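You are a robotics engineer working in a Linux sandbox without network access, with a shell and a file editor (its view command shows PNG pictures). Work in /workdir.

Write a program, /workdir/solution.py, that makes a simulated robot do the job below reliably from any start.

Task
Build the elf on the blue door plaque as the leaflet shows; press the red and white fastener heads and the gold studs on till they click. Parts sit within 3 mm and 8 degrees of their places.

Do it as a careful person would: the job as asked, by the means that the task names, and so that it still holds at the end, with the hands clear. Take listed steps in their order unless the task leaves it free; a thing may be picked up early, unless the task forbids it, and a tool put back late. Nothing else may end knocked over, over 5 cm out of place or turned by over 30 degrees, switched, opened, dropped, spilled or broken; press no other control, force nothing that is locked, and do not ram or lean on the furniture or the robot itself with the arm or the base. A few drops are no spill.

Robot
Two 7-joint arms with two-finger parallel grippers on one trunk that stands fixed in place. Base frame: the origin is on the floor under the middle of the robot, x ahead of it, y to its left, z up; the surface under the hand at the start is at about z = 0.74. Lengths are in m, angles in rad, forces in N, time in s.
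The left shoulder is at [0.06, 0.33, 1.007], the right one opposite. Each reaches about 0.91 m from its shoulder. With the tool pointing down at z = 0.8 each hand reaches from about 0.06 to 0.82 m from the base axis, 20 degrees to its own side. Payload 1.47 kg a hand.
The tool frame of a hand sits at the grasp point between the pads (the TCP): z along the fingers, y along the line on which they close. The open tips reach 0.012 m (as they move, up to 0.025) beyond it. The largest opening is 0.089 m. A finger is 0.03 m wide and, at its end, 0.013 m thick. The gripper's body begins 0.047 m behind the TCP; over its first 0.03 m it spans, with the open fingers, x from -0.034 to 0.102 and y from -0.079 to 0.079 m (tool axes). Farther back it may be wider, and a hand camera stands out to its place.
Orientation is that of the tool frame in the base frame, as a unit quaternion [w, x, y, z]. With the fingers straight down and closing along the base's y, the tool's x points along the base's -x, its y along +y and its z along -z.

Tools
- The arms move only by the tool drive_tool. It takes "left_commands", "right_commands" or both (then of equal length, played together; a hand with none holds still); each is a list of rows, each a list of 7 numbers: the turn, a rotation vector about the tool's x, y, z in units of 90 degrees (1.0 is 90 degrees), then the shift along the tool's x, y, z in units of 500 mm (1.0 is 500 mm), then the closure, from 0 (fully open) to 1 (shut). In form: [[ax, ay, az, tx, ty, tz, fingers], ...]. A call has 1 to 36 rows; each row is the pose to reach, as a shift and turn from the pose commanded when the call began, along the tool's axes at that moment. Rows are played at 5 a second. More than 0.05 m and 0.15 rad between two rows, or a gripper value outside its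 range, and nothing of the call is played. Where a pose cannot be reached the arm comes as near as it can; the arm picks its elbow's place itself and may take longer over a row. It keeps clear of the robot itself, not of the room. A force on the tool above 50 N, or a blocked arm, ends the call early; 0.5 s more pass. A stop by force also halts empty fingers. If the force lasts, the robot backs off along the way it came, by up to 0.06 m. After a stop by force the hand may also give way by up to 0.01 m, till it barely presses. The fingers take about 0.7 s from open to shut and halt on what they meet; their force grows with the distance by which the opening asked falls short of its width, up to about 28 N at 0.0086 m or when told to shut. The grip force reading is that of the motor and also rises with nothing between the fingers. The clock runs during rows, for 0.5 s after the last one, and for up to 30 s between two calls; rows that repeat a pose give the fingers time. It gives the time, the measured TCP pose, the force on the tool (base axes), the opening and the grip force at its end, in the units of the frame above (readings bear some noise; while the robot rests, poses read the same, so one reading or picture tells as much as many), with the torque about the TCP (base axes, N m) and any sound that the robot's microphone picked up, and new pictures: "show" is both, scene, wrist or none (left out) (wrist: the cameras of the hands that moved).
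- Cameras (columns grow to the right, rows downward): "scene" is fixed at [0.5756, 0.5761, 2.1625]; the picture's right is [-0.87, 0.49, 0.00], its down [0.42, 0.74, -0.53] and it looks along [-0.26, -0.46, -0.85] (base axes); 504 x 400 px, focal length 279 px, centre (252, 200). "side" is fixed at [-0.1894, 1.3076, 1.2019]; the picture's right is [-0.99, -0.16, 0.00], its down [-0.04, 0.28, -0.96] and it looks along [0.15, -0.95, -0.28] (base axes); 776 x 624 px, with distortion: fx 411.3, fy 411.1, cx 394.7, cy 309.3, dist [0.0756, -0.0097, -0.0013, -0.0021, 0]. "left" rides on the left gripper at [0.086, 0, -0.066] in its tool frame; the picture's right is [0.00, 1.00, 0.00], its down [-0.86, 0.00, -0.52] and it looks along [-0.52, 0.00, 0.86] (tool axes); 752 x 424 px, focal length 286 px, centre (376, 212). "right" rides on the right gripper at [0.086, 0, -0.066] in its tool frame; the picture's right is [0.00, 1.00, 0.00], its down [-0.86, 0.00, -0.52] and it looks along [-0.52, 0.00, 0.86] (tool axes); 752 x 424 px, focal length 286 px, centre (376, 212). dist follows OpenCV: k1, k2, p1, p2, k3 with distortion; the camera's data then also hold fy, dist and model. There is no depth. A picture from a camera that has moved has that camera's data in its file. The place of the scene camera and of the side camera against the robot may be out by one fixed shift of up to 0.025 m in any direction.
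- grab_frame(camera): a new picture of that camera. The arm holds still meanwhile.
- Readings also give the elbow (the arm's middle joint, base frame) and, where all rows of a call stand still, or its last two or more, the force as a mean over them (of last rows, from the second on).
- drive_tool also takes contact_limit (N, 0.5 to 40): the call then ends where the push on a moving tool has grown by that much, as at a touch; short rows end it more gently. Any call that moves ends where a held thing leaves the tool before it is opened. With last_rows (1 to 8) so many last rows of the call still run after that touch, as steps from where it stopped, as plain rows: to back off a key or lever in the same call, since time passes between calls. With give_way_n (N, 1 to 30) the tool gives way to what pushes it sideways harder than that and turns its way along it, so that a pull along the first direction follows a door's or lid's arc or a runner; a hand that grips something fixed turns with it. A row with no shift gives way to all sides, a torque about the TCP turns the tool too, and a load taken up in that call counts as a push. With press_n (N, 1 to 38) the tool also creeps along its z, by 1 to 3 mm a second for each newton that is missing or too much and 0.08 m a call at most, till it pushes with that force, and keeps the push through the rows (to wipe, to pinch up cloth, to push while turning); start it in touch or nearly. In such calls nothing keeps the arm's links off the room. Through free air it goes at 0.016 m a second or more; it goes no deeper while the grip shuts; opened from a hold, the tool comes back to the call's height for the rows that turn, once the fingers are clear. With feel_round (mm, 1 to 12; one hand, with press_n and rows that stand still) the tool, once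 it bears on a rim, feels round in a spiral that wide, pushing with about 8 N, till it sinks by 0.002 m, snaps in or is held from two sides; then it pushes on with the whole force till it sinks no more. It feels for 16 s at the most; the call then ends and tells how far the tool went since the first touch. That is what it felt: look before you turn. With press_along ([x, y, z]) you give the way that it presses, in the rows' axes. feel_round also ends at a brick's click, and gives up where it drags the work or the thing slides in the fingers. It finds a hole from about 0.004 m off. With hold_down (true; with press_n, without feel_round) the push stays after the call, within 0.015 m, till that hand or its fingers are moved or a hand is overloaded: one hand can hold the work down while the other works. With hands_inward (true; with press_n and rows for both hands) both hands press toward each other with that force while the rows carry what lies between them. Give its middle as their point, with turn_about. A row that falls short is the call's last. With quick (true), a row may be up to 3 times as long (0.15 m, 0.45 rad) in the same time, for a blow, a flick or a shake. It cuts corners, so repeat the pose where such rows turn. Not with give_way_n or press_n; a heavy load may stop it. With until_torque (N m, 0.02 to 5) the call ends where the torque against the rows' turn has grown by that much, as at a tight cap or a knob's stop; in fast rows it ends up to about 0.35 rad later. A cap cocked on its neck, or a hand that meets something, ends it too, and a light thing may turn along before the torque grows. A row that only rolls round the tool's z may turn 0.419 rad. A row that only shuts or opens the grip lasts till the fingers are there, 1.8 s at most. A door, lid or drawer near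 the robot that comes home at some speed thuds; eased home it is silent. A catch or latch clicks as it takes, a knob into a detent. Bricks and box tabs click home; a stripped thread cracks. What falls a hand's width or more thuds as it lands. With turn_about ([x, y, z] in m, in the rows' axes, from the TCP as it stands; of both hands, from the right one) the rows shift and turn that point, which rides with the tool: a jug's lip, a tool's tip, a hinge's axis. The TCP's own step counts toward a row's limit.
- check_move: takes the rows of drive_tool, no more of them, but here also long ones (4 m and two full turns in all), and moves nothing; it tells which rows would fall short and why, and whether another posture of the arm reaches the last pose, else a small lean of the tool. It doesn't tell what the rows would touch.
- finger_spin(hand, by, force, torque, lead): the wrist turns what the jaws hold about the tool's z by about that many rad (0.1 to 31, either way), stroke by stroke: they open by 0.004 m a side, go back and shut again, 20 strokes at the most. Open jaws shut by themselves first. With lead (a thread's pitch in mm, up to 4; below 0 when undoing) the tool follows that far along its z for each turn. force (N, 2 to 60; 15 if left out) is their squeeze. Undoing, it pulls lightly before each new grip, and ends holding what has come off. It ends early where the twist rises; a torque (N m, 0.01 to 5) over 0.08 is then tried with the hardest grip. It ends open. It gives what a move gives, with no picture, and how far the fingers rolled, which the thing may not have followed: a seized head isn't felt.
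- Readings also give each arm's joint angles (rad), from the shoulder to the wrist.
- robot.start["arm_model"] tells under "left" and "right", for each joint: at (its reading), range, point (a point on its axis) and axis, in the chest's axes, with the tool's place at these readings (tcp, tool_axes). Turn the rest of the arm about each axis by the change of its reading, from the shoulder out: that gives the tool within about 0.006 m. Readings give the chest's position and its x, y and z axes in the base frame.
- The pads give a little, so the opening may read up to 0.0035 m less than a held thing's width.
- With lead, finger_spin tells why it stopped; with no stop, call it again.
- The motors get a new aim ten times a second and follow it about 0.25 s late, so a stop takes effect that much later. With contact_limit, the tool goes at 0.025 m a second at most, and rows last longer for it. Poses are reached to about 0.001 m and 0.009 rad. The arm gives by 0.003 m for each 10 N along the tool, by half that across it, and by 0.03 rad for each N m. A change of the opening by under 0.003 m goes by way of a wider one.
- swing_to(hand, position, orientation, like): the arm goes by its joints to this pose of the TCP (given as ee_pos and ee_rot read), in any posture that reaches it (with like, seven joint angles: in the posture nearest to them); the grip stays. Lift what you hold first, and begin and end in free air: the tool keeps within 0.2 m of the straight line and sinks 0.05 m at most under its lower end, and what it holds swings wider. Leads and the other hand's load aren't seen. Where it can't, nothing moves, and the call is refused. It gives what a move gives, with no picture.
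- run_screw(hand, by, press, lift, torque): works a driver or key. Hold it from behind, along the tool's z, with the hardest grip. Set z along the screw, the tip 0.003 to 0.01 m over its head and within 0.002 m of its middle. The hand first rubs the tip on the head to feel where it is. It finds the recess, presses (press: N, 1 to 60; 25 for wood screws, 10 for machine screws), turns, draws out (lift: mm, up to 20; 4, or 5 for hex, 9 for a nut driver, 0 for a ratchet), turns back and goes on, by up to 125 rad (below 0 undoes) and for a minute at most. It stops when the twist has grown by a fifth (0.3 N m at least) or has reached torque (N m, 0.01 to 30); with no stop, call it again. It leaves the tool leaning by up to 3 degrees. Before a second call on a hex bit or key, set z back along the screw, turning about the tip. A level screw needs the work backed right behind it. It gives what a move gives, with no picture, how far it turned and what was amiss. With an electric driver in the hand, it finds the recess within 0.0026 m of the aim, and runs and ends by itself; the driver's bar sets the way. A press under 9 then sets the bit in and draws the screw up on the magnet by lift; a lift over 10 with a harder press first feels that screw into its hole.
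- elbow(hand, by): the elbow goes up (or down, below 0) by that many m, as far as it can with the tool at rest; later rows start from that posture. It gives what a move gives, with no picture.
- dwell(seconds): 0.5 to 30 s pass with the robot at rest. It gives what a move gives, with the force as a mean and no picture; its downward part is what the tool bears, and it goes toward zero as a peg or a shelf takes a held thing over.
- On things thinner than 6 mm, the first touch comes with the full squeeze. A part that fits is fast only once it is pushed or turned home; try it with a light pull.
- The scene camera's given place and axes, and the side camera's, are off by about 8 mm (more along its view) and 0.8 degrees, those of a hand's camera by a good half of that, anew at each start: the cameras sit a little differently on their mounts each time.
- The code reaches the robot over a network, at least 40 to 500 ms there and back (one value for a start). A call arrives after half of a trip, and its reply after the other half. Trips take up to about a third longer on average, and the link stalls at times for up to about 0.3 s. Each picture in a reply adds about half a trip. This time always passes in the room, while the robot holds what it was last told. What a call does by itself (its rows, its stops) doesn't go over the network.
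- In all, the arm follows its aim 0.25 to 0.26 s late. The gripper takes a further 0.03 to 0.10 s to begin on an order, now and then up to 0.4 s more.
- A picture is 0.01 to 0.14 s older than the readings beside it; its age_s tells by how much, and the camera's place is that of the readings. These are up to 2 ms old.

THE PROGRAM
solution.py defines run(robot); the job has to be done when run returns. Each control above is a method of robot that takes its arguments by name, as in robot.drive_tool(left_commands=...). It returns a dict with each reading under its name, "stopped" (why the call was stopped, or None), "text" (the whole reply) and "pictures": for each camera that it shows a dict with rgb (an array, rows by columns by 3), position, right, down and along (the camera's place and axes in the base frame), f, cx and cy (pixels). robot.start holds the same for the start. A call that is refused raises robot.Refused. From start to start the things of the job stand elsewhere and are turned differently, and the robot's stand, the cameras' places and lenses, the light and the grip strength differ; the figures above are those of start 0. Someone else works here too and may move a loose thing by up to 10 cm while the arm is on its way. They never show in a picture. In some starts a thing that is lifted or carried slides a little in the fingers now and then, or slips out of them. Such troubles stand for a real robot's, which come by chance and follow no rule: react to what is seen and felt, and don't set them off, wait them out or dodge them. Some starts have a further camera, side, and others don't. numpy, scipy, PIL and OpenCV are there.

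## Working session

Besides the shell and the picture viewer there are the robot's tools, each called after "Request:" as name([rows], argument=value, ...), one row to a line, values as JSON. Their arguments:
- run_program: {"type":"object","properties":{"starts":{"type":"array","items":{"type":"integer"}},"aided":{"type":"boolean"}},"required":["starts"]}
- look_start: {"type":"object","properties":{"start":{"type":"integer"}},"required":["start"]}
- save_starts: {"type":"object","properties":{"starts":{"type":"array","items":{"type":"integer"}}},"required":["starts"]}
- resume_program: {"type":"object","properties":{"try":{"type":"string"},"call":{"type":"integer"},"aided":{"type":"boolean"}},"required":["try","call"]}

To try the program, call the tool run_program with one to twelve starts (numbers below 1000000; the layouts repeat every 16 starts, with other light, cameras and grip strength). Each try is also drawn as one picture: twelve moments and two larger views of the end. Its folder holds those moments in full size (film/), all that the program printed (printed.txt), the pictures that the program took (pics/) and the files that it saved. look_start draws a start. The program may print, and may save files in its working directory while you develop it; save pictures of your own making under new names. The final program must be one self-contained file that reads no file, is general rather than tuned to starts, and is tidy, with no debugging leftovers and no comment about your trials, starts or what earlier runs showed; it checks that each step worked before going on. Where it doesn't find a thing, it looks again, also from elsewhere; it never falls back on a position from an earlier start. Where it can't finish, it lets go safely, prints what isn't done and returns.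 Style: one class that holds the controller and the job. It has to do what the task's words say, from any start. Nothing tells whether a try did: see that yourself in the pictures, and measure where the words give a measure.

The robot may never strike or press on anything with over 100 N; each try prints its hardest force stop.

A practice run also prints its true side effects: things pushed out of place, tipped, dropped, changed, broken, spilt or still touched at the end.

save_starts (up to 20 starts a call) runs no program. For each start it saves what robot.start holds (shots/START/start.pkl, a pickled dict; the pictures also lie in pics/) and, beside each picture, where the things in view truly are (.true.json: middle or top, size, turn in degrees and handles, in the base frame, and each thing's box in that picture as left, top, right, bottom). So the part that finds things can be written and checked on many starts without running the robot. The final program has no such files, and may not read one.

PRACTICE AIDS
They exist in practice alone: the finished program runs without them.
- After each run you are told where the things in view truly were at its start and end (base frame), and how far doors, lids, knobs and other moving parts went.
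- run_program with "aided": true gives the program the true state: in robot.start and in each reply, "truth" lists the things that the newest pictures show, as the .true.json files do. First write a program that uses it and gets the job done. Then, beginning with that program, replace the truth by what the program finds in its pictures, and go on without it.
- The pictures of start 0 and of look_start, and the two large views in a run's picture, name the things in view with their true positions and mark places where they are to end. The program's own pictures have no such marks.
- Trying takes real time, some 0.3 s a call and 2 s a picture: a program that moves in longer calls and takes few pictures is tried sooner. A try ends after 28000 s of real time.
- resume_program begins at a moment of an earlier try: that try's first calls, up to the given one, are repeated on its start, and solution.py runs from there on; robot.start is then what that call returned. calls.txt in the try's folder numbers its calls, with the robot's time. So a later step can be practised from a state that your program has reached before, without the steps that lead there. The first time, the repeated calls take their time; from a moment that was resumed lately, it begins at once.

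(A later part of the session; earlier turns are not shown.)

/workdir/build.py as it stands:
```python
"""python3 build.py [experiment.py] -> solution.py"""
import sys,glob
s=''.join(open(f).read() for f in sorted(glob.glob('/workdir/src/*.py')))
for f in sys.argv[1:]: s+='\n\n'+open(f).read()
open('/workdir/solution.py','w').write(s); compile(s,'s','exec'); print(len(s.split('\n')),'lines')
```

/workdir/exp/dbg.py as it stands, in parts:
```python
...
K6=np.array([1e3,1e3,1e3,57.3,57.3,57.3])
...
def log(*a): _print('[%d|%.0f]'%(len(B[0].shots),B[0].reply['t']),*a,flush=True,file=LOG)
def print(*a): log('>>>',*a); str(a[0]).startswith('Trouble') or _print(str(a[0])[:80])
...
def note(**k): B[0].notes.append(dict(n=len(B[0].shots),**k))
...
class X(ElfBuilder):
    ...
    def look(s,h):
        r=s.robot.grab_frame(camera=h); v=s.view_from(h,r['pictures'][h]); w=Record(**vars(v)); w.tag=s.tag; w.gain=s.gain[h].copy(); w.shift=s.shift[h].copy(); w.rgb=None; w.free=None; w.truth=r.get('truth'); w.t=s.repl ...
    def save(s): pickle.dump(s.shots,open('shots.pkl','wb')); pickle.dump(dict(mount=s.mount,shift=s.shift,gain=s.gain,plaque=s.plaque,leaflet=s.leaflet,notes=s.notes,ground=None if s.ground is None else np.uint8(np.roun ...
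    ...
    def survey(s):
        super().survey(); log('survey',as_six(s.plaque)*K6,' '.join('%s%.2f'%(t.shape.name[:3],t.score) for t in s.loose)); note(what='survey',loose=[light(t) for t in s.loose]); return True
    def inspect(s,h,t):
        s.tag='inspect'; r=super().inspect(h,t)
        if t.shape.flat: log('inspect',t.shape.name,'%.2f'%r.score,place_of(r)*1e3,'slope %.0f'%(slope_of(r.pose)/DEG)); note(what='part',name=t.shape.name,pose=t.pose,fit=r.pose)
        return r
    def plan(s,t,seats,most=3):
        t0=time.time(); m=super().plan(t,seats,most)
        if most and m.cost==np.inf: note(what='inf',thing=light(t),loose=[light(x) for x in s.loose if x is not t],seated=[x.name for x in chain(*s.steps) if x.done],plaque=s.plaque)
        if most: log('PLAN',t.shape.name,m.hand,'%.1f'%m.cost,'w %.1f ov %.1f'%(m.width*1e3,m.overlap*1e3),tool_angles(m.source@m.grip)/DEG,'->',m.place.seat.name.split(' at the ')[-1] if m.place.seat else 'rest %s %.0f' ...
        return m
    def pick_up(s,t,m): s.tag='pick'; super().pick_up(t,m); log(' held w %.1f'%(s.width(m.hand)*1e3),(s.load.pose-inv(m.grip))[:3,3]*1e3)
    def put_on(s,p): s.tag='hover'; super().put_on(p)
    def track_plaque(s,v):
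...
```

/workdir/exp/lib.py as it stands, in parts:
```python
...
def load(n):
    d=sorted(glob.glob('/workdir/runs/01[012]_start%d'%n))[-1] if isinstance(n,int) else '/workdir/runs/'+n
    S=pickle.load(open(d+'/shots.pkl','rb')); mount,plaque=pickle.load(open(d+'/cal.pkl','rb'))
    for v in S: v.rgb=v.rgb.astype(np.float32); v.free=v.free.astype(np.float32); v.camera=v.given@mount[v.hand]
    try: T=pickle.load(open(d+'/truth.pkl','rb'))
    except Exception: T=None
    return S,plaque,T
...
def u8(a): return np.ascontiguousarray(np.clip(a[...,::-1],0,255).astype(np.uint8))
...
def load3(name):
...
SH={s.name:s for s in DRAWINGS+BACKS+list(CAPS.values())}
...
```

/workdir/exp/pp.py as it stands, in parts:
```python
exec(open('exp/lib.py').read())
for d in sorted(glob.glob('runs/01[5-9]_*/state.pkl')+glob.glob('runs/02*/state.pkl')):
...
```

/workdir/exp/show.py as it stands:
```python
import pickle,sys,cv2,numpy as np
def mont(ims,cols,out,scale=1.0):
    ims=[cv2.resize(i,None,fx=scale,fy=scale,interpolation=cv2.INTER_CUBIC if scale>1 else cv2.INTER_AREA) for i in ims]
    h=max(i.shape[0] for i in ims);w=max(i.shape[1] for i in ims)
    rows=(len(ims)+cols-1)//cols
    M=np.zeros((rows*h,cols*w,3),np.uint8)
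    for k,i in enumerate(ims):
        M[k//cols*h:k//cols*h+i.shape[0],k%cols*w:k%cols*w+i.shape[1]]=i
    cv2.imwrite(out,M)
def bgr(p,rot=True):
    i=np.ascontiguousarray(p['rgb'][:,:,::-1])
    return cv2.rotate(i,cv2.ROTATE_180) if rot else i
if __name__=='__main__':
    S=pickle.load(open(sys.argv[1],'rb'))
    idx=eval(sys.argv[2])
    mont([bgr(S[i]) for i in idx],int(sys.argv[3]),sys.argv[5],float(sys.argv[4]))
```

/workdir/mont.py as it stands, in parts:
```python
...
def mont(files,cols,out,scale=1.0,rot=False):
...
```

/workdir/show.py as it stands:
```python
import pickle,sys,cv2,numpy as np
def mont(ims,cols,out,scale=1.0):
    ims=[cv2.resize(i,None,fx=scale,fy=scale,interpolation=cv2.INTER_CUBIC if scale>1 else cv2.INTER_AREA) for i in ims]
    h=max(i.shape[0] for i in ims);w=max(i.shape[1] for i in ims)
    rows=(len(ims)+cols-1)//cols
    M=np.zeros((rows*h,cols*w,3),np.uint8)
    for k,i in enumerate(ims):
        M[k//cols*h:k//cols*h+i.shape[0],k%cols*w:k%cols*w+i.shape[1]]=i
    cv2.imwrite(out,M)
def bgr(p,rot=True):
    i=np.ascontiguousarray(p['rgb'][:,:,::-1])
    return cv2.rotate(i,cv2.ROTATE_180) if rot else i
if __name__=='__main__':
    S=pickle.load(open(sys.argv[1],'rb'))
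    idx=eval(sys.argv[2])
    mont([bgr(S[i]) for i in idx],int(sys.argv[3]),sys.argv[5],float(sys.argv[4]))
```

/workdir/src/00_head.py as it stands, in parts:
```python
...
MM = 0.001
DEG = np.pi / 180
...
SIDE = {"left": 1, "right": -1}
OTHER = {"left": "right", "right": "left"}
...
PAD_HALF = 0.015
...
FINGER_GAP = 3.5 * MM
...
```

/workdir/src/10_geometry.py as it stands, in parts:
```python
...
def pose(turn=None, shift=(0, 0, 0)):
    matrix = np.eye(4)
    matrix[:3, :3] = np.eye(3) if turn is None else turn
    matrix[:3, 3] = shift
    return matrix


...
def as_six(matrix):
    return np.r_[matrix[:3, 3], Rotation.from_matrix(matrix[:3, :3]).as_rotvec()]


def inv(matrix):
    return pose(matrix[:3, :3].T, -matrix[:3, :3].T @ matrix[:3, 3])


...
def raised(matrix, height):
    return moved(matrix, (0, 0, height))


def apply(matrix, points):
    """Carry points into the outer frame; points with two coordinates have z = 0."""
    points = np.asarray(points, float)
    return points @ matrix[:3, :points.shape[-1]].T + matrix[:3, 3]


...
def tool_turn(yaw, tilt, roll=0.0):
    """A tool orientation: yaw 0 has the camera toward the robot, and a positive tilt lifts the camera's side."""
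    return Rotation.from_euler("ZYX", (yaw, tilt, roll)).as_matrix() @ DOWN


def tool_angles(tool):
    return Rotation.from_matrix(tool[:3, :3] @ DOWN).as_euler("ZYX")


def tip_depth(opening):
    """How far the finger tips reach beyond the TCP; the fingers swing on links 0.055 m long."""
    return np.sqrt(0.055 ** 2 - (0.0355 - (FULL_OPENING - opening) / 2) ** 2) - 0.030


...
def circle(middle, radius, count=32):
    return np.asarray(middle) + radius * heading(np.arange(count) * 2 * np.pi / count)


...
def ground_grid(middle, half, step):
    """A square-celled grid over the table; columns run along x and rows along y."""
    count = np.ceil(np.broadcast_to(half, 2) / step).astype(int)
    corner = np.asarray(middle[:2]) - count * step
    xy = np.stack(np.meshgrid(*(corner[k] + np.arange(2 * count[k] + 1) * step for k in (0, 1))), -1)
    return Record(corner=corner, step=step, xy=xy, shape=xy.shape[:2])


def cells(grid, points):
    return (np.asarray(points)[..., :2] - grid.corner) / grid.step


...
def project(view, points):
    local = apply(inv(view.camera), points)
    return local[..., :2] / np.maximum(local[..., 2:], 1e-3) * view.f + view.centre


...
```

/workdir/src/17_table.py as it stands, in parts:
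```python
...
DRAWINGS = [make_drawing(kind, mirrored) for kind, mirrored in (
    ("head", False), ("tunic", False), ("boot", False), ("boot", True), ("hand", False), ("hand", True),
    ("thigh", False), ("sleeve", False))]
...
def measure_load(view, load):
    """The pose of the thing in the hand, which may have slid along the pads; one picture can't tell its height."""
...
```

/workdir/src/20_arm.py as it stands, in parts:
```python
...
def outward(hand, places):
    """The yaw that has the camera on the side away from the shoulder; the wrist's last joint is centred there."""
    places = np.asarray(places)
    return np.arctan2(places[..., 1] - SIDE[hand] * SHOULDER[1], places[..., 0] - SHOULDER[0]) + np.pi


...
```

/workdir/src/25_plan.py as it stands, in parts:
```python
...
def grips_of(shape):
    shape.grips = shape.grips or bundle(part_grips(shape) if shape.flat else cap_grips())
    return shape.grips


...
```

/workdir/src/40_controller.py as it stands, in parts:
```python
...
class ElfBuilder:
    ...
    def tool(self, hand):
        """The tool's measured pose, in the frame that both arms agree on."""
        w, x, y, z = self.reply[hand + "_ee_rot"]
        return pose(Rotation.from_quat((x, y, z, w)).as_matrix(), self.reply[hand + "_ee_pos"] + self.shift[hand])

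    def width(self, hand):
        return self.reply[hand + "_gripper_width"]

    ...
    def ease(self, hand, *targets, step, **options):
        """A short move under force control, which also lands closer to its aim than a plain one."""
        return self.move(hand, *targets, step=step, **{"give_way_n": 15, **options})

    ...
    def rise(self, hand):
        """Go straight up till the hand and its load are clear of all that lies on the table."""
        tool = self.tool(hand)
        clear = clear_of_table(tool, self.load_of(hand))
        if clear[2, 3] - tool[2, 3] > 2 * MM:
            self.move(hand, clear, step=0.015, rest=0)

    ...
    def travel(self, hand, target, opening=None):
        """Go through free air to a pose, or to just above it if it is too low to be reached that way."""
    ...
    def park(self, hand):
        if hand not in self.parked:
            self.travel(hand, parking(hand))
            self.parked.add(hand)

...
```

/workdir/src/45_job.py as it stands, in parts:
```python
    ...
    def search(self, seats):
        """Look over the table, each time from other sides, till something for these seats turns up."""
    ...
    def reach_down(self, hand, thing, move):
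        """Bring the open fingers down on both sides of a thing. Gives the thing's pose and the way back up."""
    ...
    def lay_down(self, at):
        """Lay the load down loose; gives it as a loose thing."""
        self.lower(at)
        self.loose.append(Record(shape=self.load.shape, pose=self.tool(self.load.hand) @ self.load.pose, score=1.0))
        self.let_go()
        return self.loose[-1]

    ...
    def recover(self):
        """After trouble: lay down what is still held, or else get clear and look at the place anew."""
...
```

View /workdir/v/a.png

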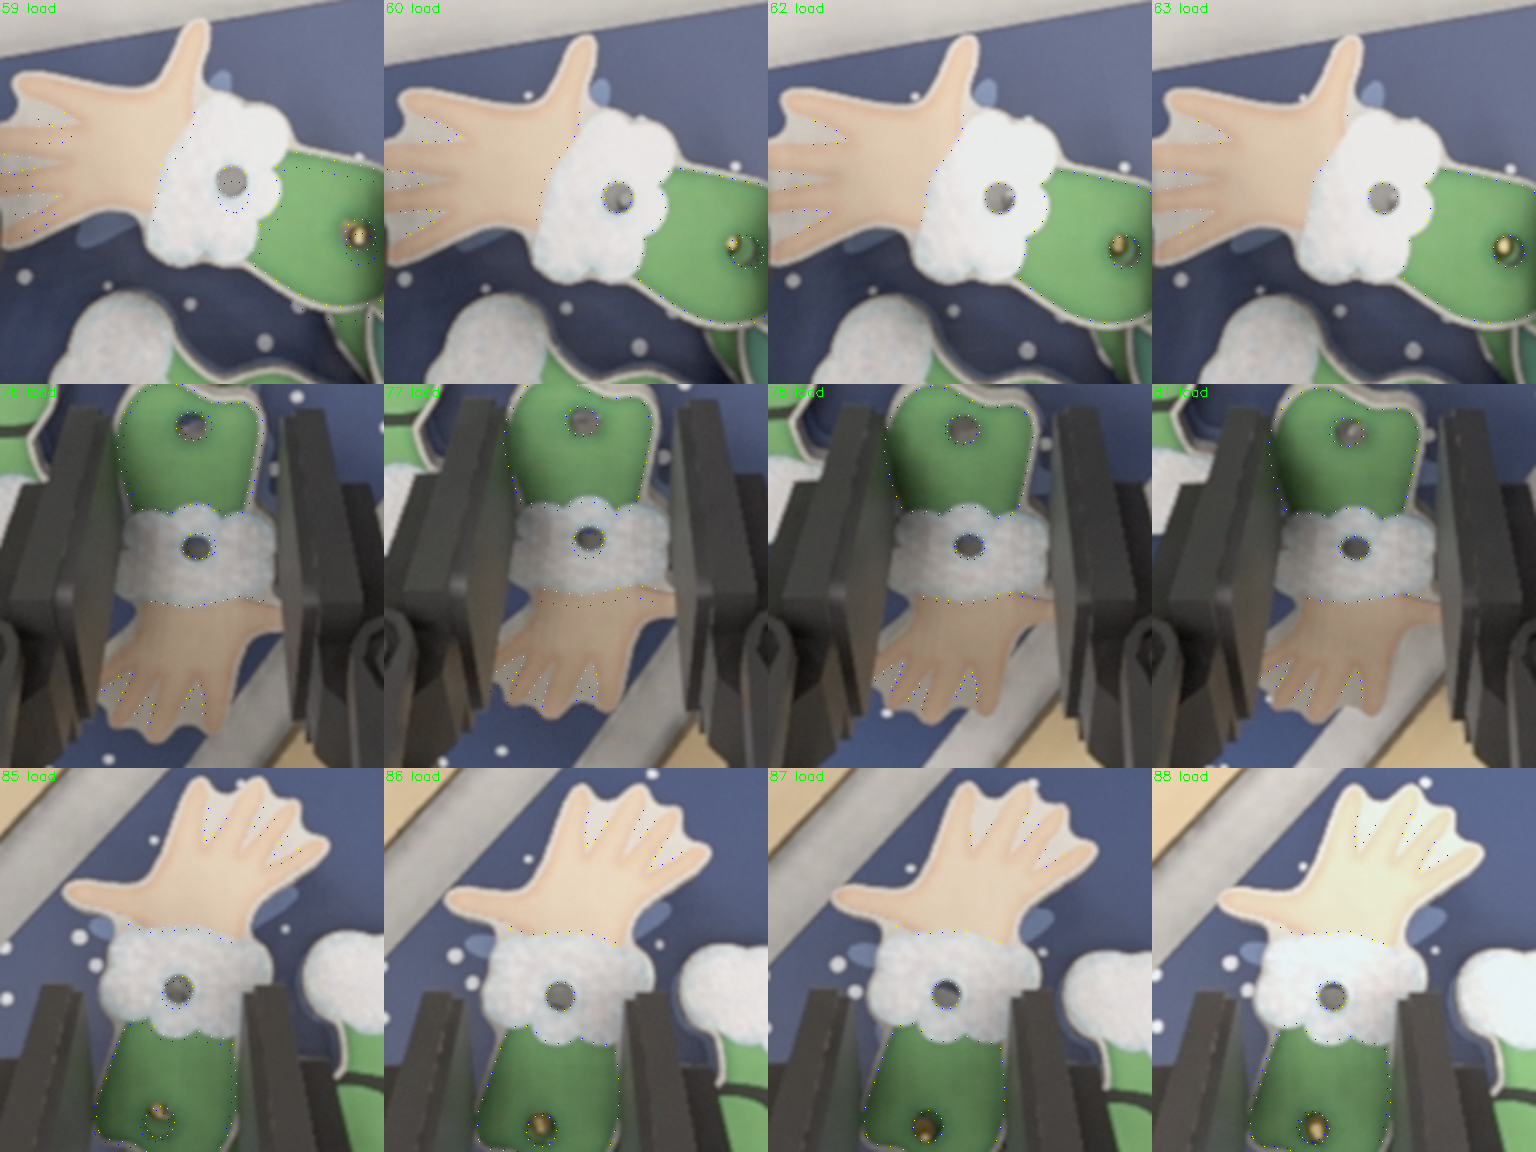

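```bash
cd /workdir && cat > exp/st.py <<'E'
import glob,re,sys,collections
C=collections.defaultdict(list); bad=[]
for f in sorted(g for a in sys.argv[1:] for g in glob.glob('runs/%s*/log.txt'%a)):
    cur=None; ev=[]
    for l in open(f):
        m=re.match(r'\[(\d+)\|(\d+)\] PLAN (.*?) (left|right) ([\d.inf]+) w ([\d.]+) ov ([\d.]+) \[(.*?)\] -> (.*)',l)
        if m: cur=dict(run=f[5:-8],n=m[1],kind=m[3].replace(' (mirrored)','').replace(' fastener head',''),cost=m[5],w=m[6],ov=m[7],ang=m[8],to=m[9].strip(),loads=0,tr='',held=''); ev.append(cur)
        elif cur and ' held w' in l: cur['held']=l.split()[3]
        elif cur and '  load ' in l: cur['loads']+=1
        elif cur and 'DROP' in l: cur=None
        elif cur and '>>> Trouble' in l and "isn't where" not in l and 'room' not in l: cur['tr']=l.split('Trouble: ')[1].strip()[:34]; cur=None
    for e in ev:
        C[e['kind']].append(e)
        if e['tr'] or e['loads']>2: bad.append(e)
for k,v in C.items(): print(k,len(v),'tries',sorted(collections.Counter(e['loads'] for e in v).items()),dict(collections.Counter(re.sub(r'the (\w+ )*?(slipped|doesn)',r'\2',e['tr'])[:22] for e in v if e['tr'])))
for e in bad:
    if e['kind'] not in('red','white','gold stud') or len(sys.argv)==2: print(e['run'][:3],e['run'][9:],e['n'],e['kind'],e['cost'],e['w'],e['held'],e['ov'],'[%s]'%' '.join(e['ang'].split()),' '.join(e['to'].split())[:42],e['loads'],e['tr'])
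E
python3 exp/st.py 015 019 020 021 022
```

```text
thigh 64 tries [(0, 16), (1, 46), (2, 2)] {'the fingers have no pr': 2, 'slipped out of the fin': 3}
sleeve 65 tries [(0, 16), (1, 42), (2, 4), (5, 2), (6, 1)] {'the fingers have no pr': 3, 'slipped out of the fin': 2}
tunic 34 tries [(0, 10), (1, 23), (4, 1)] {'the fingers have no pr': 1}
boot 71 tries [(0, 23), (1, 45), (2, 2), (6, 1)] {'slipped out of the fin': 7, 'no hand (mirrored) is ': 1, 'the boot (mirrored) sl': 1, 'no hand is to be seen.': 1, 'the fingers have no pr': 7}
hand 57 tries [(0, 9), (1, 43), (2, 2), (4, 1), (5, 1), (6, 1)] {"doesn't come up.": 1, 'slipped out of the fin': 1, 'no hand (mirrored) is ': 1, "the fingers don't get ": 1, 'the hand (mirrored) sl': 1, "doesn't go on.": 1}
red 136 tries [(0, 83), (1, 50), (2, 1), (6, 2)] {'the fingers have no pr': 9, 'there is no way to tak': 12, 'the red fastener head ': 5, 'slipped out ': 3, "doesn't come": 1, 'a cap went down its pe': 1}
white 258 tries [(0, 205), (1, 49), (2, 1), (4, 1), (6, 2)] {'there is no way to tak': 14, 'the white fastener hea': 19, 'slipped ou': 14, 'the fingers have no pr': 28, "the fingers don't get ": 4, "doesn't co": 8, 'no red fastener head i': 1}
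gold stud 126 tries [(0, 97), (1, 25), (2, 2), (6, 2)] {'the gold stud at the l': 2, 'no red fastener head i': 1, 'the fingers have no pr': 11, "doesn't come to lie ": 5, 'the gold stud has move': 2, 'slipped out of the f': 2, "the fingers don't get ": 2, 'there is no way to tak': 4}
head 27 tries [(0, 17), (1, 10)] {'there is no way to tak': 12}
face-down sleeve 1 tries [(0, 1)] {}
face-down hand 2 tries [(0, 2)] {}
face-down boot 1 tries [(0, 1)] {}
015 48 28 sleeve 2.6 27.8  4.4 [173. -19.8 0.] left sleeve [119.7 -20. 0. ] lift 0.5 0 the fingers have no proper hold of
015 48 61 hand 3.6 27.6  4.4 [-53.4 15.3 -0.3] right hand [-139.9 15. 0. ] lift 0.5 0 the hand doesn't come up.
015 50 56 boot 4.4 58.2 58.7 4.4 [-169.9 29.2 -0.9] right boot [-20.7 30. 0. ] lift 0.5 6 
015 51 33 sleeve 4.2 60.6 60.8 3.0 [172.6 8.1 8.9] right sleeve [160.7 15. 0. ] lift 2.5 6 
015 52 20 sleeve 0.9 28.0 28.5 4.4 [152.2 -7.8 -9.] right sleeve [-107.7 0. 0. ] lift 0.5 0 the sleeve slipped out of the fing
015 52 29 sleeve 2.2 60.6 60.5 4.4 [85.8 10.3 5.5] right sleeve [162.3 30. 0. ] lift 0.5 5 
015 53 32 sleeve 4.6 26.7  3.0 [-114. 31. -5.4] left sleeve [-70.3 30. 0. ] lift 0.5 0 the fingers have no proper hold of
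015 53 53 boot 2.0 35.6 34.8 4.4 [140.8 37.2 12.8] right boot [-180. 45. 0.] lift 0.5 1 the boot slipped out of the finger
015 63 20 sleeve 0.9 27.9 28.6 4.4 [-131.2 14.9 -0.9] right sleeve [82.1 15. -0. ] lift 0.5 5 
015 63 28 thigh 1.6 34.3  4.4 [-101. 38.1 5.2] right thigh [-152. 30. 0.] lift 0.5 0 the fingers have no proper hold of
015 63 76 boot 1.8 35.9 36.9 4.4 [69.9 29.2 -0.4] right boot [-168.2 30. 0. ] lift 0.5 1 no hand (mirrored) is to be seen.
015 63 177 head inf 12.0  9.0 [17.1 -12.1 1.7] head [ 91.8 -20. -0. ] lift 0.5 0 there is no way to take the head t
015 63 181 head inf 12.0  9.0 [17.2 -12.2 1.4] head [ 91.8 -20. -0. ] lift 0.5 0 there is no way to take the head t
015 63 185 head inf 12.0  9.0 [17.2 -12.1 1.4] head [ 91.8 -20. -0. ] lift 0.5 0 there is no way to take the head t
015 63 189 head inf 12.0  9.0 [17.1 -12.1 1.7] head [ 91.8 -20. -0. ] lift 0.5 0 there is no way to take the head t
015 63 217 head inf 12.0  9.0 [17.1 -12.2 1.5] head [ 91.8 -20. -0. ] lift 0.5 0 there is no way to take the head t
015 63 221 head inf 12.0  9.0 [17.1 -12.3 1.5] head [ 91.8 -20. -0. ] lift 0.5 0 there is no way to take the head t
015 63 225 head inf 12.0  9.0 [17.1 -12. 1.5] head [ 91.8 -20. -0. ] lift 0.5 0 there is no way to take the head t
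015 63 229 head inf 12.0  9.0 [17.1 -12. 1.5] head [ 91.8 -20. -0. ] lift 0.5 0 there is no way to take the head t
015 63 257 head inf 12.0  9.0 [17.1 -12.2 1.6] head [ 91.8 -20. -0. ] lift 0.5 0 there is no way to take the head t
015 63 261 head inf 12.0  9.0 [17.1 -12.2 1.5] head [ 91.8 -20. -0. ] lift 0.5 0 there is no way to take the head t
015 63 265 head inf 12.0  9.0 [17.1 -12.3 1.5] head [ 91.8 -20. -0. ] lift 0.5 0 there is no way to take the head t
015 63 269 head inf 12.0  9.0 [17.1 -12.4 1.5] head [ 91.8 -20. -0. ] lift 0.5 0 there is no way to take the head t
019 71 76 boot 3.2 42.3 42.6 4.4 [124.1 25.1 -10.3] right boot [139. 45. 0.] lift 0.5 1 the boot slipped out of the finger
019 72 69 hand 3.5 29.6 28.8 3.0 [113.8 28.8 -3.] right hand [-159.8 30. 0. ] lift 0.5 1 the hand slipped out of the finger
019 74 25 thigh 0.9 63.8 64.4 4.4 [-101.8 4.3 3.6] left thigh [-104.9 15. 0. ] lift 0.5 0 the thigh slipped out of the finge
019 75 29 sleeve 2.3 28.0  3.0 [-167.3 -0.1 1.5] left sleeve [-70.3 0. 0. ] lift 0.5 0 the fingers have no proper hold of
019 75 148 hand 3.5 26.2 27.3 3.0 [-151.4 41.5 17.4] right hand [-160. 30. 0.] lift 0.5 1 no hand (mirrored) is to be seen.
019 77 38 tunic 1.7 18.0  7.0 [172.9 7. -0.3] tunic [-179.7 15. 0. ] lift 0.5 0 the fingers have no proper hold of
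019 77 68 boot 3.9 33.0 33.3 4.4 [-118. -16.9 16.7] left boot [170.3 -20. 0. ] lift 0.5 0 the boot (mirrored) slipped out of
019 79 113 boot 2.7 42.3 42.6 3.0 [141.2 49.5 15.7] right boot [141.7 30. 0. ] lift 0.5 1 no hand is to be seen.
021 106 52 boot 2.6 41.5  3.0 [128.8 15.1 -0.2] right boot [-27.7 15. -0. ] lift 0.5 0 the fingers have no proper hold of
021 110 24 thigh 1.8 34.0 34.0 4.4 [-47.4 23.4 9.7] left thigh [155.9 30. 0. ] lift 0.5 0 the thigh slipped out of the finge
021 110 57 hand 3.3 27.6  3.0 [39. 13.6 1.6] right hand [42.2 15. 0. ] lift 0.5 0 the fingers don't get down beside 
021 110 62 hand 3.4 29.9 30.6 4.4 [95.3 14.8 0.7] left hand [152.2 15. 0. ] lift 0.5 0 the hand (mirrored) slipped out of
021 97 28 thigh 2.3 63.7  3.0 [-36.3 38.3 9.5] right thigh [-73.6 45. 0. ] lift 0.5 0 the fingers have no proper hold of
021 97 49 boot 2.1 41.5  3.0 [141.4 4.7 0.6] right boot [-29.9 15. 0. ] lift 0.5 0 the fingers have no proper hold of
022 114 32 thigh 4.2 34.1 34.2 4.4 [-158. -5.8 5.7] right thigh [ 5.4 -20. 0. ] lift 0.5 0 the thigh slipped out of the finge
022 117 48 boot 2.2 35.6  4.4 [140.7 37. 12.9] right boot [180. 45. -0.] lift 0.5 0 the boot slipped out of the finger
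022 118 38 tunic 2.1 14.0 14.0 7.0 [-121.6 52.1 -15.6] tunic [-91.5 55. 0. ] lift 0.5 4 
022 118 52 boot 2.0 41.5  4.4 [-152.4 38.4 -16.6] right boot [148.5 45. 0. ] lift 0.5 0 the fingers have no proper hold of
022 118 57 hand 2.5 72.2 72.3 3.0 [-49.8 38.5 -7.5] left hand [78.5 45. 0. ] lift 0.5 5 
022 118 65 boot 3.2 33.2  4.4 [-139.7 54.9 -1.8] right boot [178.5 55. 0. ] lift 0.5 0 the fingers have no proper hold of
022 118 74 hand 3.7 29.6 29.6 3.0 [-175.2 15.9 -1.3] right hand [28.5 15. 0. ] lift 0.5 6 the right hand doesn't go on.
022 118 83 hand 2.1 27.6 27.9 3.0 [-109.7 45.2 0.5] right hand [-141.5 45. 0. ] lift 0.5 4 
022 118 90 boot 3.0 42.5  3.0 [-91.8 30.8 0.1] right boot [-121.5 30. 0. ] lift 0.5 0 the boot slipped out of the finger
022 118 95 boot 1.6 35.9  4.4 [-142.4 5.9 -7.] right boot [-171.5 15. 0. ] lift 0.5 0 the fingers have no proper hold of
022 118 100 boot 1.9 33.2 26.6 4.4 [-158.1 4.1 -3.6] right boot [178.5 15. 0. ] lift 0.5 0 the boot slipped out of the finger
022 118 110 boot 1.9 35.9  4.4 [-76.1 15.3 -0.4] right boot [-171.5 15. 0. ] lift 0.5 0 the fingers have no proper hold of
022 120 20 sleeve 0.9 28.3 28.4 4.4 [60. 2. -6.5] right sleeve [61. 15. 0.] lift 0.5 0 the sleeve slipped out of the fing
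022 120 57 boot 2.7 35.9  4.4 [112.1 35.1 -5.1] right boot [-169.4 45. 0. ] lift 0.5 0 the boot slipped out of the finger
022 120 70 boot 5.7 35.9  4.4 [110.8 35. -5.1] right boot [-169.4 45. 0. ] lift 0.5 0 the fingers have no proper hold of
022 120 75 boot 2.9 35.9  4.4 [115.7 44.6 -0.1] right boot [-169.4 45. 0. ] lift 0.5 0 the boot slipped out of the finger
```

```bash
cd /workdir && cat >> exp/st.py <<'E'
E
cat > exp/st2.py <<'E'
import sys,io,contextlib
with contextlib.redirect_stdout(io.StringIO()): exec(open('exp/st.py').read())
for kind in ('boot','hand','sleeve','thigh'):
    G=collections.defaultdict(list)
    for e in C[kind]:
        if e['held'] or e['tr']: G[round(float(e['w']))].append(e)
    print(kind)
    for w in sorted(G): print('  ',w,' '.join('%s%s/%s%s%s'%('R' if 'right' in e['to'] else 'L',e['to'].split('[')[-1].split()[1].split('.')[0],e['ov'][0],'%+.1f'%(float(e['held'])-float(e['w'])) if e['held'] else '',('!'+('S' if 'slip' in e['tr'] else 'H' if 'hold' in e['tr'] or 'no pr' in e['tr'] else '?') if e['tr'] else '')+('x%d'%e['loads'] if e['loads']>1 else '')) for e in G[w]))
E
python3 exp/st2.py 015 017 018 019 020 021 022; ls runs/017* runs/018* -d | head -3; ls runs/018_start75
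```

```text
boot
   33 R15/4+0.6 L-20/4+0.3!S L-20/4+0.4 R55/4!H R15/4-6.6!S R45/4-0.2 R15/4+0.4
   36 L0/4+1.0 R0/4+0.9 L0/4+0.9 L0/4+0.9 R45/4-0.8!S R0/4+1.0 L30/4+1.0 R30/4+1.0!? L0/4+0.8x30 R0/4+1.1!S R0/4+1.1x29 L0/3+0.7 L0/4+1.2x2 L0/4+1.1!? L15/3+0.8 R0/4+0.8 R0/4+0.8 R45/4+0.9 L0/4+1.2 R0/4+1.1 R0/4+0.9 R0/4+0.6 L30/4+0.9 R30/3+0.8 L0/4+1.1 L0/4+0.7 L0/4+1.1 R0/4+0.9 R0/4+0.8 L0/4+0.8 R0/4+1.0 L0/4+1.0 R45/4!S R15/4!H R15/4!H R45/4!S R45/4!H R45/4!S L0/4+0.6 R0/4+0.7 L0/4+0.7 R55/4+0.8 L30/4+0.9 R30/4+0.8
   40 L15/4+0.5x2 L30/4+0.5 L30/4+0.9 L45/4+1.0 L30/4+0.5
   42 L30/4+0.8 R30/3!S R30/3!H R45/4+0.3 L30/3+0.3 R45/4+0.3!S L30/4+1.0 L55/3+0.3 R30/3+0.3!? R15/3!H R15/3!H L30/4+0.4 L30/4+0.5x2 R45/4!H R30/3!S
   58 R0/4+0.7 R30/4+0.5x6 R15/4+0.8 L45/4+0.3 R15/4+0.5 R15/4+0.6 L45/4+0.5 R15/4+0.7 R15/4+0.6 L45/4+0.6
hand
   26 R-20/3+0.1 R30/3+1.1!?
   27 R45/4+0.8 L15/3+0.2 R30/3+0.7 R30/4-0.2 R15/3+0.7 L30/3+0.6
   28 R15/4!? R15/4+0.3 R15/3+0.4x2 R-20/3+0.0!S L15/4+0.7 R15/3!? L15/4+0.8 R45/3+0.3x4 L15/4+0.7 R15/3+0.0x2
   30 L15/4-0.3 L15/4-1.8 L15/3-0.1 L45/4-0.2 L15/3+0.8!Sx18 L15/4-0.3 L15/3+0.4 R30/3-0.8!S L15/4-0.4 R30/3-0.3 L15/3-0.1 R30/3+0.5 R55/4+0.0 L15/4+0.7!S L15/3+0.0 L15/3-0.1 R15/3-0.5 L15/4-0.4 R15/3+0.0 R15/3+0.0!?x6 R30/3+0.2 L15/4-0.5 R55/4-0.2 R55/4-0.5
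   31 R45/3-0.1
   34 R15/3-0.2 L15/4+0.6
   39 R0/3-0.3
   46 R-20/3-0.9 L15/4-1.0 L15/4-0.6 L15/4-1.1
   49 R15/3-1.0
   72 L45/3+0.1 L45/4-0.1 R45/4-0.8 R45/3-0.8 L45/3+0.1 R45/4-0.8 R45/3-0.4 L45/4+0.7 L45/3+0.1x5 R45/3-0.7
sleeve
   26 R15/4-0.1
   27 L30/3!H
   28 L-20/4!H R-20/4+0.6 L15/4-0.2 R0/4+0.5!S R0/4+0.5 R15/4+0.7x5 L15/4+0.4x2 L15/4-0.2x29 R15/3+0.9!Sx6 R30/4+0.7!Sx15 R30/4+0.7x29 R15/4+0.1x3 L0/3!H R30/3+0.9!S L30/4-0.1 L30/4-0.2 R30/3+0.3 R15/4+0.4 L15/4+0.5 R30/3+0.8 R15/3+0.2 L15/4+0.5 L0/4+0.6 R15/4+0.4 L15/3+0.2 R15/4-0.4 L15/4-0.4 L0/3!H L15/3+0.5 R15/4+0.6 R15/4+0.1 L0/4+0.4 R15/4+0.4 R15/4+0.7x2 L15/4+0.4 L15/4-0.2 L15/4+0.4 L15/4+0.5 R30/4+0.8 L15/4-0.2 R30/4-0.2 R45/4+0.4 L15/4+0.4 R-20/4-0.1 L15/4-0.4x2 R0/4+0.5 L45/4+0.7 R15/4+0.3 L0/4+0.3 R15/4+0.1!S R15/4+0.6x2 L15/4+0.6 L0/4+0.3 L15/4+0.4 R30/4+0.9 R15/4+0.4 L15/4+0.7
   60 L30/3-0.1 L30/3+0.2 L30/3-0.2 R30/3-0.4
   61 L30/3-0.3 R30/4-0.3 R15/3+0.2x6 R30/4-0.1x5 L15/4+0.2 L30/4+0.2 L55/4-0.3 L30/3-0.3 L55/3+0.3 L30/4+0.3 L0/4+0.1 R30/4-0.3 L30/4-0.4 L30/3-0.2 R30/3-0.1 R15/4-0.2 L15/4+0.3
thigh
   34 R15/4+0.6 R-20/4-0.2 L0/3+0.7 R-20/4+0.2x2 R15/4+0.6 L-20/4+0.8 R0/4+0.8 R30/4!H R30/4-0.2 L15/4-0.3 L0/4+0.5x29 R-20/4+1.1x29 R15/4+0.7 R0/4+0.3 L-20/4+0.6 L-20/4+0.4 R15/4+0.4 R0/4+1.0 L15/3+0.1 R15/4+0.7 R0/4+0.9 R15/4+0.7 R15/4-0.1 L15/4+0.2 R15/4+0.5 R30/4-0.6 L30/4+0.2 L30/4+0.3 L0/3+0.5 R0/4+0.7 R15/4+0.7 L30/4+0.0!S L15/4-0.3 R15/4+0.7 R-20/4+0.1!S R45/4+0.3 L0/4+0.5 R0/4+0.9 R0/4+0.6 R15/4+0.8 R15/4+0.3 L15/4+0.5 R15/4+0.4 R30/4-0.2 L30/4-0.1
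   63 R15/4+0.0
   64 L-20/4+0.6 L15/3+0.4 L30/4+0.7 L15/4+0.7 L15/4+0.4 L15/4+0.7 L15/4+0.5 L0/3+0.4 L45/4+0.6 L15/4+0.8 L15/4+0.6!S R0/4+0.5 R30/4+0.6 L15/4+0.5 L-20/4+0.6 R45/4+0.7 R15/4+0.9 L15/4+0.4 L15/4+0.5 L15/4+0.4 R0/4+0.7 R45/3!H L45/4+0.9 L30/4+0.5 L15/4+0.6 L45/4+0.8 R0/4+0.8x2 L15/4+0.4 L15/4+0.6
runs/017_start67
runs/018_start65
runs/018_start70
log.txt
printed.txt
solution.py
```

```bash
cd /workdir && cat > exp/gv.py <<'E'
exec(open('exp/lib.py').read())
ims=[]
for a in sys.argv[1:]:
    run,n=a.split(':'); n=int(n); S,st=load3(int(run)); k=[k for k in st.notes if k['what']=='last' and k['n']==n][0]; sh=SH[k['name']]; v=S[n-1]
    T=raised(v.tool,-.055); w=v.opening-2*FINGER_GAP; G=inv(k['pose'])@T; P=k['fit'] if k['fit'] is not None else k['pose']
    g=ground_grid(sh.middle,.065,.35*MM); px=np.float32(project(v,apply(P,g.xy))); im=u8(cv2.remap(v.rgb,px,None,cv2.INTER_CUBIC)**.7*5.3)
    cv2.polylines(im,[np.int32(cells(g,sh.outline)*16)],True,(255,0,0),1,cv2.LINE_AA,4)
    for side in (-1,1):
        q=apply(G,np.array([(x,side*w/2,tip_depth(w)-b) for x in np.linspace(-15,15,31)*MM for b in np.arange(0,12)*MM]))
        for p in q[(q[:,2]<0)]: cv2.circle(im,tuple(np.int32(cells(g,p))),1,(0,0,255) if p[2]>-2e-3 else (0,255,255),-1)
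    cv2.putText(im,a+' w%.0f'%(w*1e3),(1,12),0,.45,(0,255,0)); ims.append(im)
mont(ims,4,'v/a.png')
E
./py exp/gv.py 118:53 118:66 118:91 118:96 118:101 118:111 118:116 120:58 120:71 120:76 117:49 106:53
```

```text
/workdir/exp/gv.py:6: RuntimeWarning: invalid value encountered in power
  g=ground_grid(sh.middle,.065,.35*MM); px=np.float32(project(v,apply(P,g.xy))); im=u8(cv2.remap(v.rgb,px,None,cv2.INTER_CUBIC)**.7*5.3)
<string>:43: RuntimeWarning: invalid value encountered in cast
```

View /workdir/v/a.png

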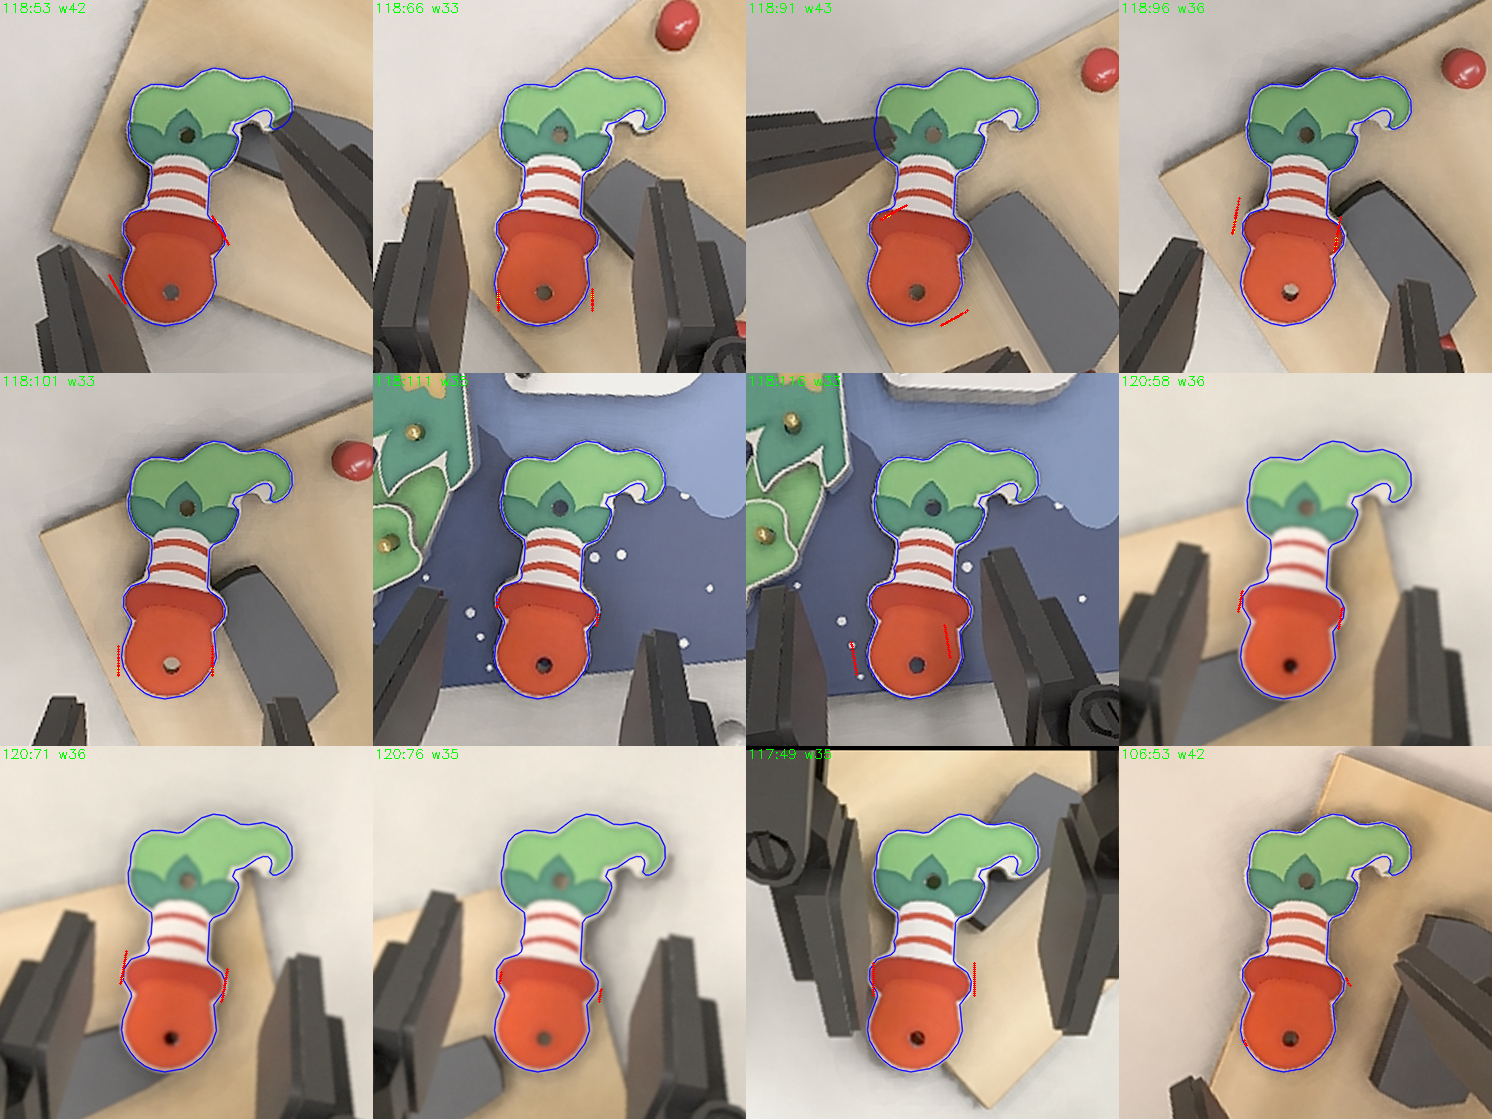

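```bash
cd /workdir && cat > exp/sf.py <<'E'
exec(open('exp/lib.py').read())
import re
for d in sorted(glob.glob('runs/02*/state.pkl')+glob.glob('runs/019*/state.pkl')+glob.glob('runs/015*/state.pkl')):
    st=Record(**pickle.load(open(d,'rb'))); t=open(d[:-9]+'log.txt').read()
    hand=None; H={'left':[],'right':[]}
    for l in t.split('\n'):
        m=re.search(r'PLAN .*? (left|right) ',l)
        if m: hand=m[1]
        m=re.search(r'held w [\d.]+ \[\s*(\S+)\s+(\S+)\s+(\S+)\s*\]',l)
        if m: H[hand].append(float(m[3]))
    print(d[5:-10],*['%s %s mount %s held %.1f'%(h[0],np.round(st.shift[h]*1e3,1),np.round(as_six(st.mount[h])[:3]*1e3,1),np.mean(H[h] or [0])) for h in SIDE])
E
./py exp/sf.py
```

```text
015_start48 l [0.  0.  0.3] mount [-2.5 -1.1 -0.1] held 0.2 r [-1.   1.4 -1.1] mount [-1.3 -1.7 -0.5] held 0.3
015_start50 l [0.  0.  0.8] mount [-4.8  1.5 -1.4] held 0.1 r [ 1.7  1.  -0.8] mount [ 6.  -0.8  5.1] held 0.1
015_start51 l [0.  0.  0.8] mount [ 0.1  8.7 -1.8] held -0.2 r [ 0.4 -1.4 -0.5] mount [-0.6  2.7 -4. ] held -0.0
015_start52 l [0.  0.  0.9] mount [-2.9  1.6  5.2] held 0.5 r [-0.4 -1.9 -0.9] mount [-1.  -1.7  0.1] held 0.3
015_start53 l [0.  0.  0.7] mount [ 1.9  1.3 -9. ] held 0.2 r [-2.1 -0.  -1.6] mount [1.2 1.9 4.7] held 0.0
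015_start63 l [0.  0.  1.3] mount [-4.9  0.3  2.7] held 0.4 r [-1.2  1.6 -1. ] mount [ 3.1  0.9 -5.7] held 0.1
019_start65 l [0.  0.  0.4] mount [ 2.9  2.2 -8.4] held 0.2 r [-0.3  1.9 -1. ] mount [-1.  -3.2  3. ] held -0.3
019_start71 l [0.  0.  0.7] mount [ 1.3  0.5 -0.9] held 0.2 r [-0.2  1.9 -1.1] mount [ 1.7  1.  -2.8] held 0.1
019_start72 l [0.  0.  0.5] mount [ 3.9 -0.7 10.2] held 0.2 r [-0.2  1.5 -1.2] mount [-1.8  2.  -0.7] held 0.2
019_start74 l [0.  0.  0.9] mount [-1.2 -0.4  6.8] held 0.1 r [-0.1  1.3 -1.7] mount [1.4 4.5 7.9] held 0.0
019_start75 l [0.  0.  0.6] mount [-0.2 -1.8 -1.1] held 0.1 r [-1.6  0.7 -1.1] mount [ 0.8 -5.2 -3.1] held 0.3
019_start77 l [0.  0.  0.8] mount [ 3.9  2.2 -2.2] held 0.3 r [-0.3 -1.7 -0.9] mount [-3.6  4.1 -3.4] held 0.2
019_start79 l [0.  0.  0.2] mount [-1.1  5.6 -8.9] held 0.0 r [ 0.5 -1.5 -0.4] mount [-3.5 -2.5 -1.2] held 0.1
019_start83 l [0.  0.  0.5] mount [-1.1  1.8 -4.8] held 0.2 r [-0.5 -2.  -0.8] mount [-2.5  2.2 -3.1] held 0.3
020_start65 l [0.  0.  0.5] mount [ 2.8  1.6 -8.1] held 0.0 r [-0.4  2.  -0.9] mount [-0.2 -3.4  3.1] held 0.0
020_start74 l [0.  0.  0.7] mount [-1.5 -0.1  6.6] held 0.0 r [ 0.1  1.1 -0.7] mount [1.8 4.2 8.9] held 0.0
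021_start106 l [0.  0.  0.8] mount [-6.   1.   8.8] held 0.1 r [ 2.2  0.6 -0.6] mount [-0.   0.6 -6.1] held 0.2
021_start108 l [0.  0.  0.7] mount [ 0.4 -4.   0.2] held -0.0 r [ 0.9  1.5 -0.7] mount [-2.1 -4.2 -3.6] held 0.0
021_start110 l [0.  0.  1.2] mount [2.4 0.8 5.8] held 0.2 r [-2.  -0.3 -1.2] mount [-1.7 -0.9 -3.9] held 0.1
021_start97 l [0.  0.  1.1] mount [0.8 1.9 2.2] held 0.4 r [-1.9 -0.3 -1.1] mount [-1.5  1.3  8.5] held 0.2
022_start114 l [0.  0.  0.7] mount [-1.6 -2.5  9.7] held 0.2 r [-1.3  1.3 -1.1] mount [ 1.5 -2.4 -5.7] held 0.2
022_start115 l [0.  0.  0.4] mount [2.8 0.1 2.5] held 0.1 r [-1.1  0.9 -0.8] mount [1.3 1.2 8.6] held 0.2
022_start117 l [0.  0.  1.2] mount [-5.2 -1.6 -6.6] held 0.3 r [-1.1 -1.2 -0.9] mount [-4.8 -1.1 -4.3] held 0.1
022_start118 l [0.  0.  0.6] mount [ 4.4  0.4 -2.5] held 0.1 r [ 0.3 -1.6 -0.8] mount [-1.5  3.5 -0.8] held 0.3
022_start120 l [0.  0.  0.8] mount [1.2 1.7 4.5] held 0.1 r [ 2.3 -0.3 -1.1] mount [ 1.3 -2.3 -6.1] held 0.2
022_start123 l [0.  0.  0.5] mount [-1.6  1.4  7.9] held -0.1 r [ 0.8  2.1 -1.1] mount [0.1 0.7 4.2] held 0.5
022_start124 l [0. 0. 1.] mount [ 1.7  1.3 -6. ] held 0.2 r [ 1.4 -0.7 -1.3] mount [ 3.7 -0.2 -1.7] held 0.0
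022_start127 l [0.  0.  0.4] mount [-3.7  0.3 -5.8] held 0.2 r [-1.1  0.8 -1.6] mount [-0.8 -2.5 -2.2] held 0.0
```

```bash
cd /workdir && python3 - <<'E'
s=open('/workdir/exp/dbg.py').read()
s=s.replace("    def put_on(s,p): s.tag='hover'","""    def reach_down(s,h,t,m):
        r=super().reach_down(h,t,m); s.err=as_six(inv(r[0]@m.grip)@s.tool(h))*K6; s.dz=(s.tool(h)-r[0]@m.grip)[2,3]*1e3; s.st=bool(s.reply['stopped']); return r
    def set_opening(s,h,o):
        t=s.reply['t']; super().set_opening(h,o)
        if s.tag=='pick' and not s.load: log('  squeeze %.1f -> %.1f F %.0f dt %.1f dz %.1f'%(o*1e3,s.width(h)*1e3,s.reply[h+'_gripper_force'],s.reply['t']-t,s.dz),s.err[:2],'touch'*s.st,np.array(s.reply[h+'_force']))
    def put_on(s,p): s.tag='hover'""")
open('/workdir/exp/dbg.py','w').write(s)
E
cat > exp/e_boot.py <<'E'
def run(robot):
    b=X(robot); rng=np.random.default_rng(1)
    try:
        b.survey()
        for h in SIDE:
            b.park(OTHER[h])
            for tilt,w in ((0,0),(30,.035)):
                p=apply(b.plaque,(0,-.01,0)); turn=tool_turn(outward(h,p),tilt*DEG); T=pose(turn,p-turn@(-PAD_HALF*(tilt>0),0,tip_depth(w)))
                b.travel(h,raised(T,.02),w); b.ease(h,raised(T,.005),step=.005); b.ease(h,raised(T,-.005),step=.0005,contact_limit=1.5)
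                log('TOUCH',h,tilt,'%.2f'%((b.tool(h)-T)[2,3]*1e3),np.array(b.reply[h+'_force']),b.width(h)); b.rise(h)
        sh=[d for d in DRAWINGS if d.name=='boot'][0]; G=grips_of(sh); c0=G.costs.copy(); tl=np.array([tool_angles(t)[1]/DEG for t in G.tools]); seats=[x for x in b.steps[2] if x.shape is sh]
        for w,tilt in ((35.9,45),(35.9,15),(41.5,30),(33.2,55),(35.9,45),(41.5,15),(35.9,30),(35.9,15),(42.4,30)):
            G.costs=c0+100*((abs(G.widths*1e3-w)>.4)|(abs(tl-tilt)>1))
            try:
                t=[t for t in b.loose if t.shape is sh]
                if not t: b.search(seats); continue
                t=b.inspect('right',t[0]); m=b.plan(t,seats,0); log('TRY',w,tilt,m.hand,'%.1f w %.1f ov %.1f'%(m.cost,m.width*1e3,m.overlap*1e3),tool_angles(m.source@m.grip)/DEG)
                if m.cost>100: continue
                note(what='try',pose=m.source,grip=m.grip,width=m.width)
                b.pick_up(t,m); b.tag='held'; v=b.look(m.hand); measure_load(v,b.load); b.lay_down(raised(m.source,.0005))
            except RuntimeError as e:
                print('Trouble',e); b.tag='fail'; b.look(m.hand); b.recover()
    finally: b.save()
E
python3 build.py exp/dbg.py exp/e_boot.py
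```

```text
2353 lines
```

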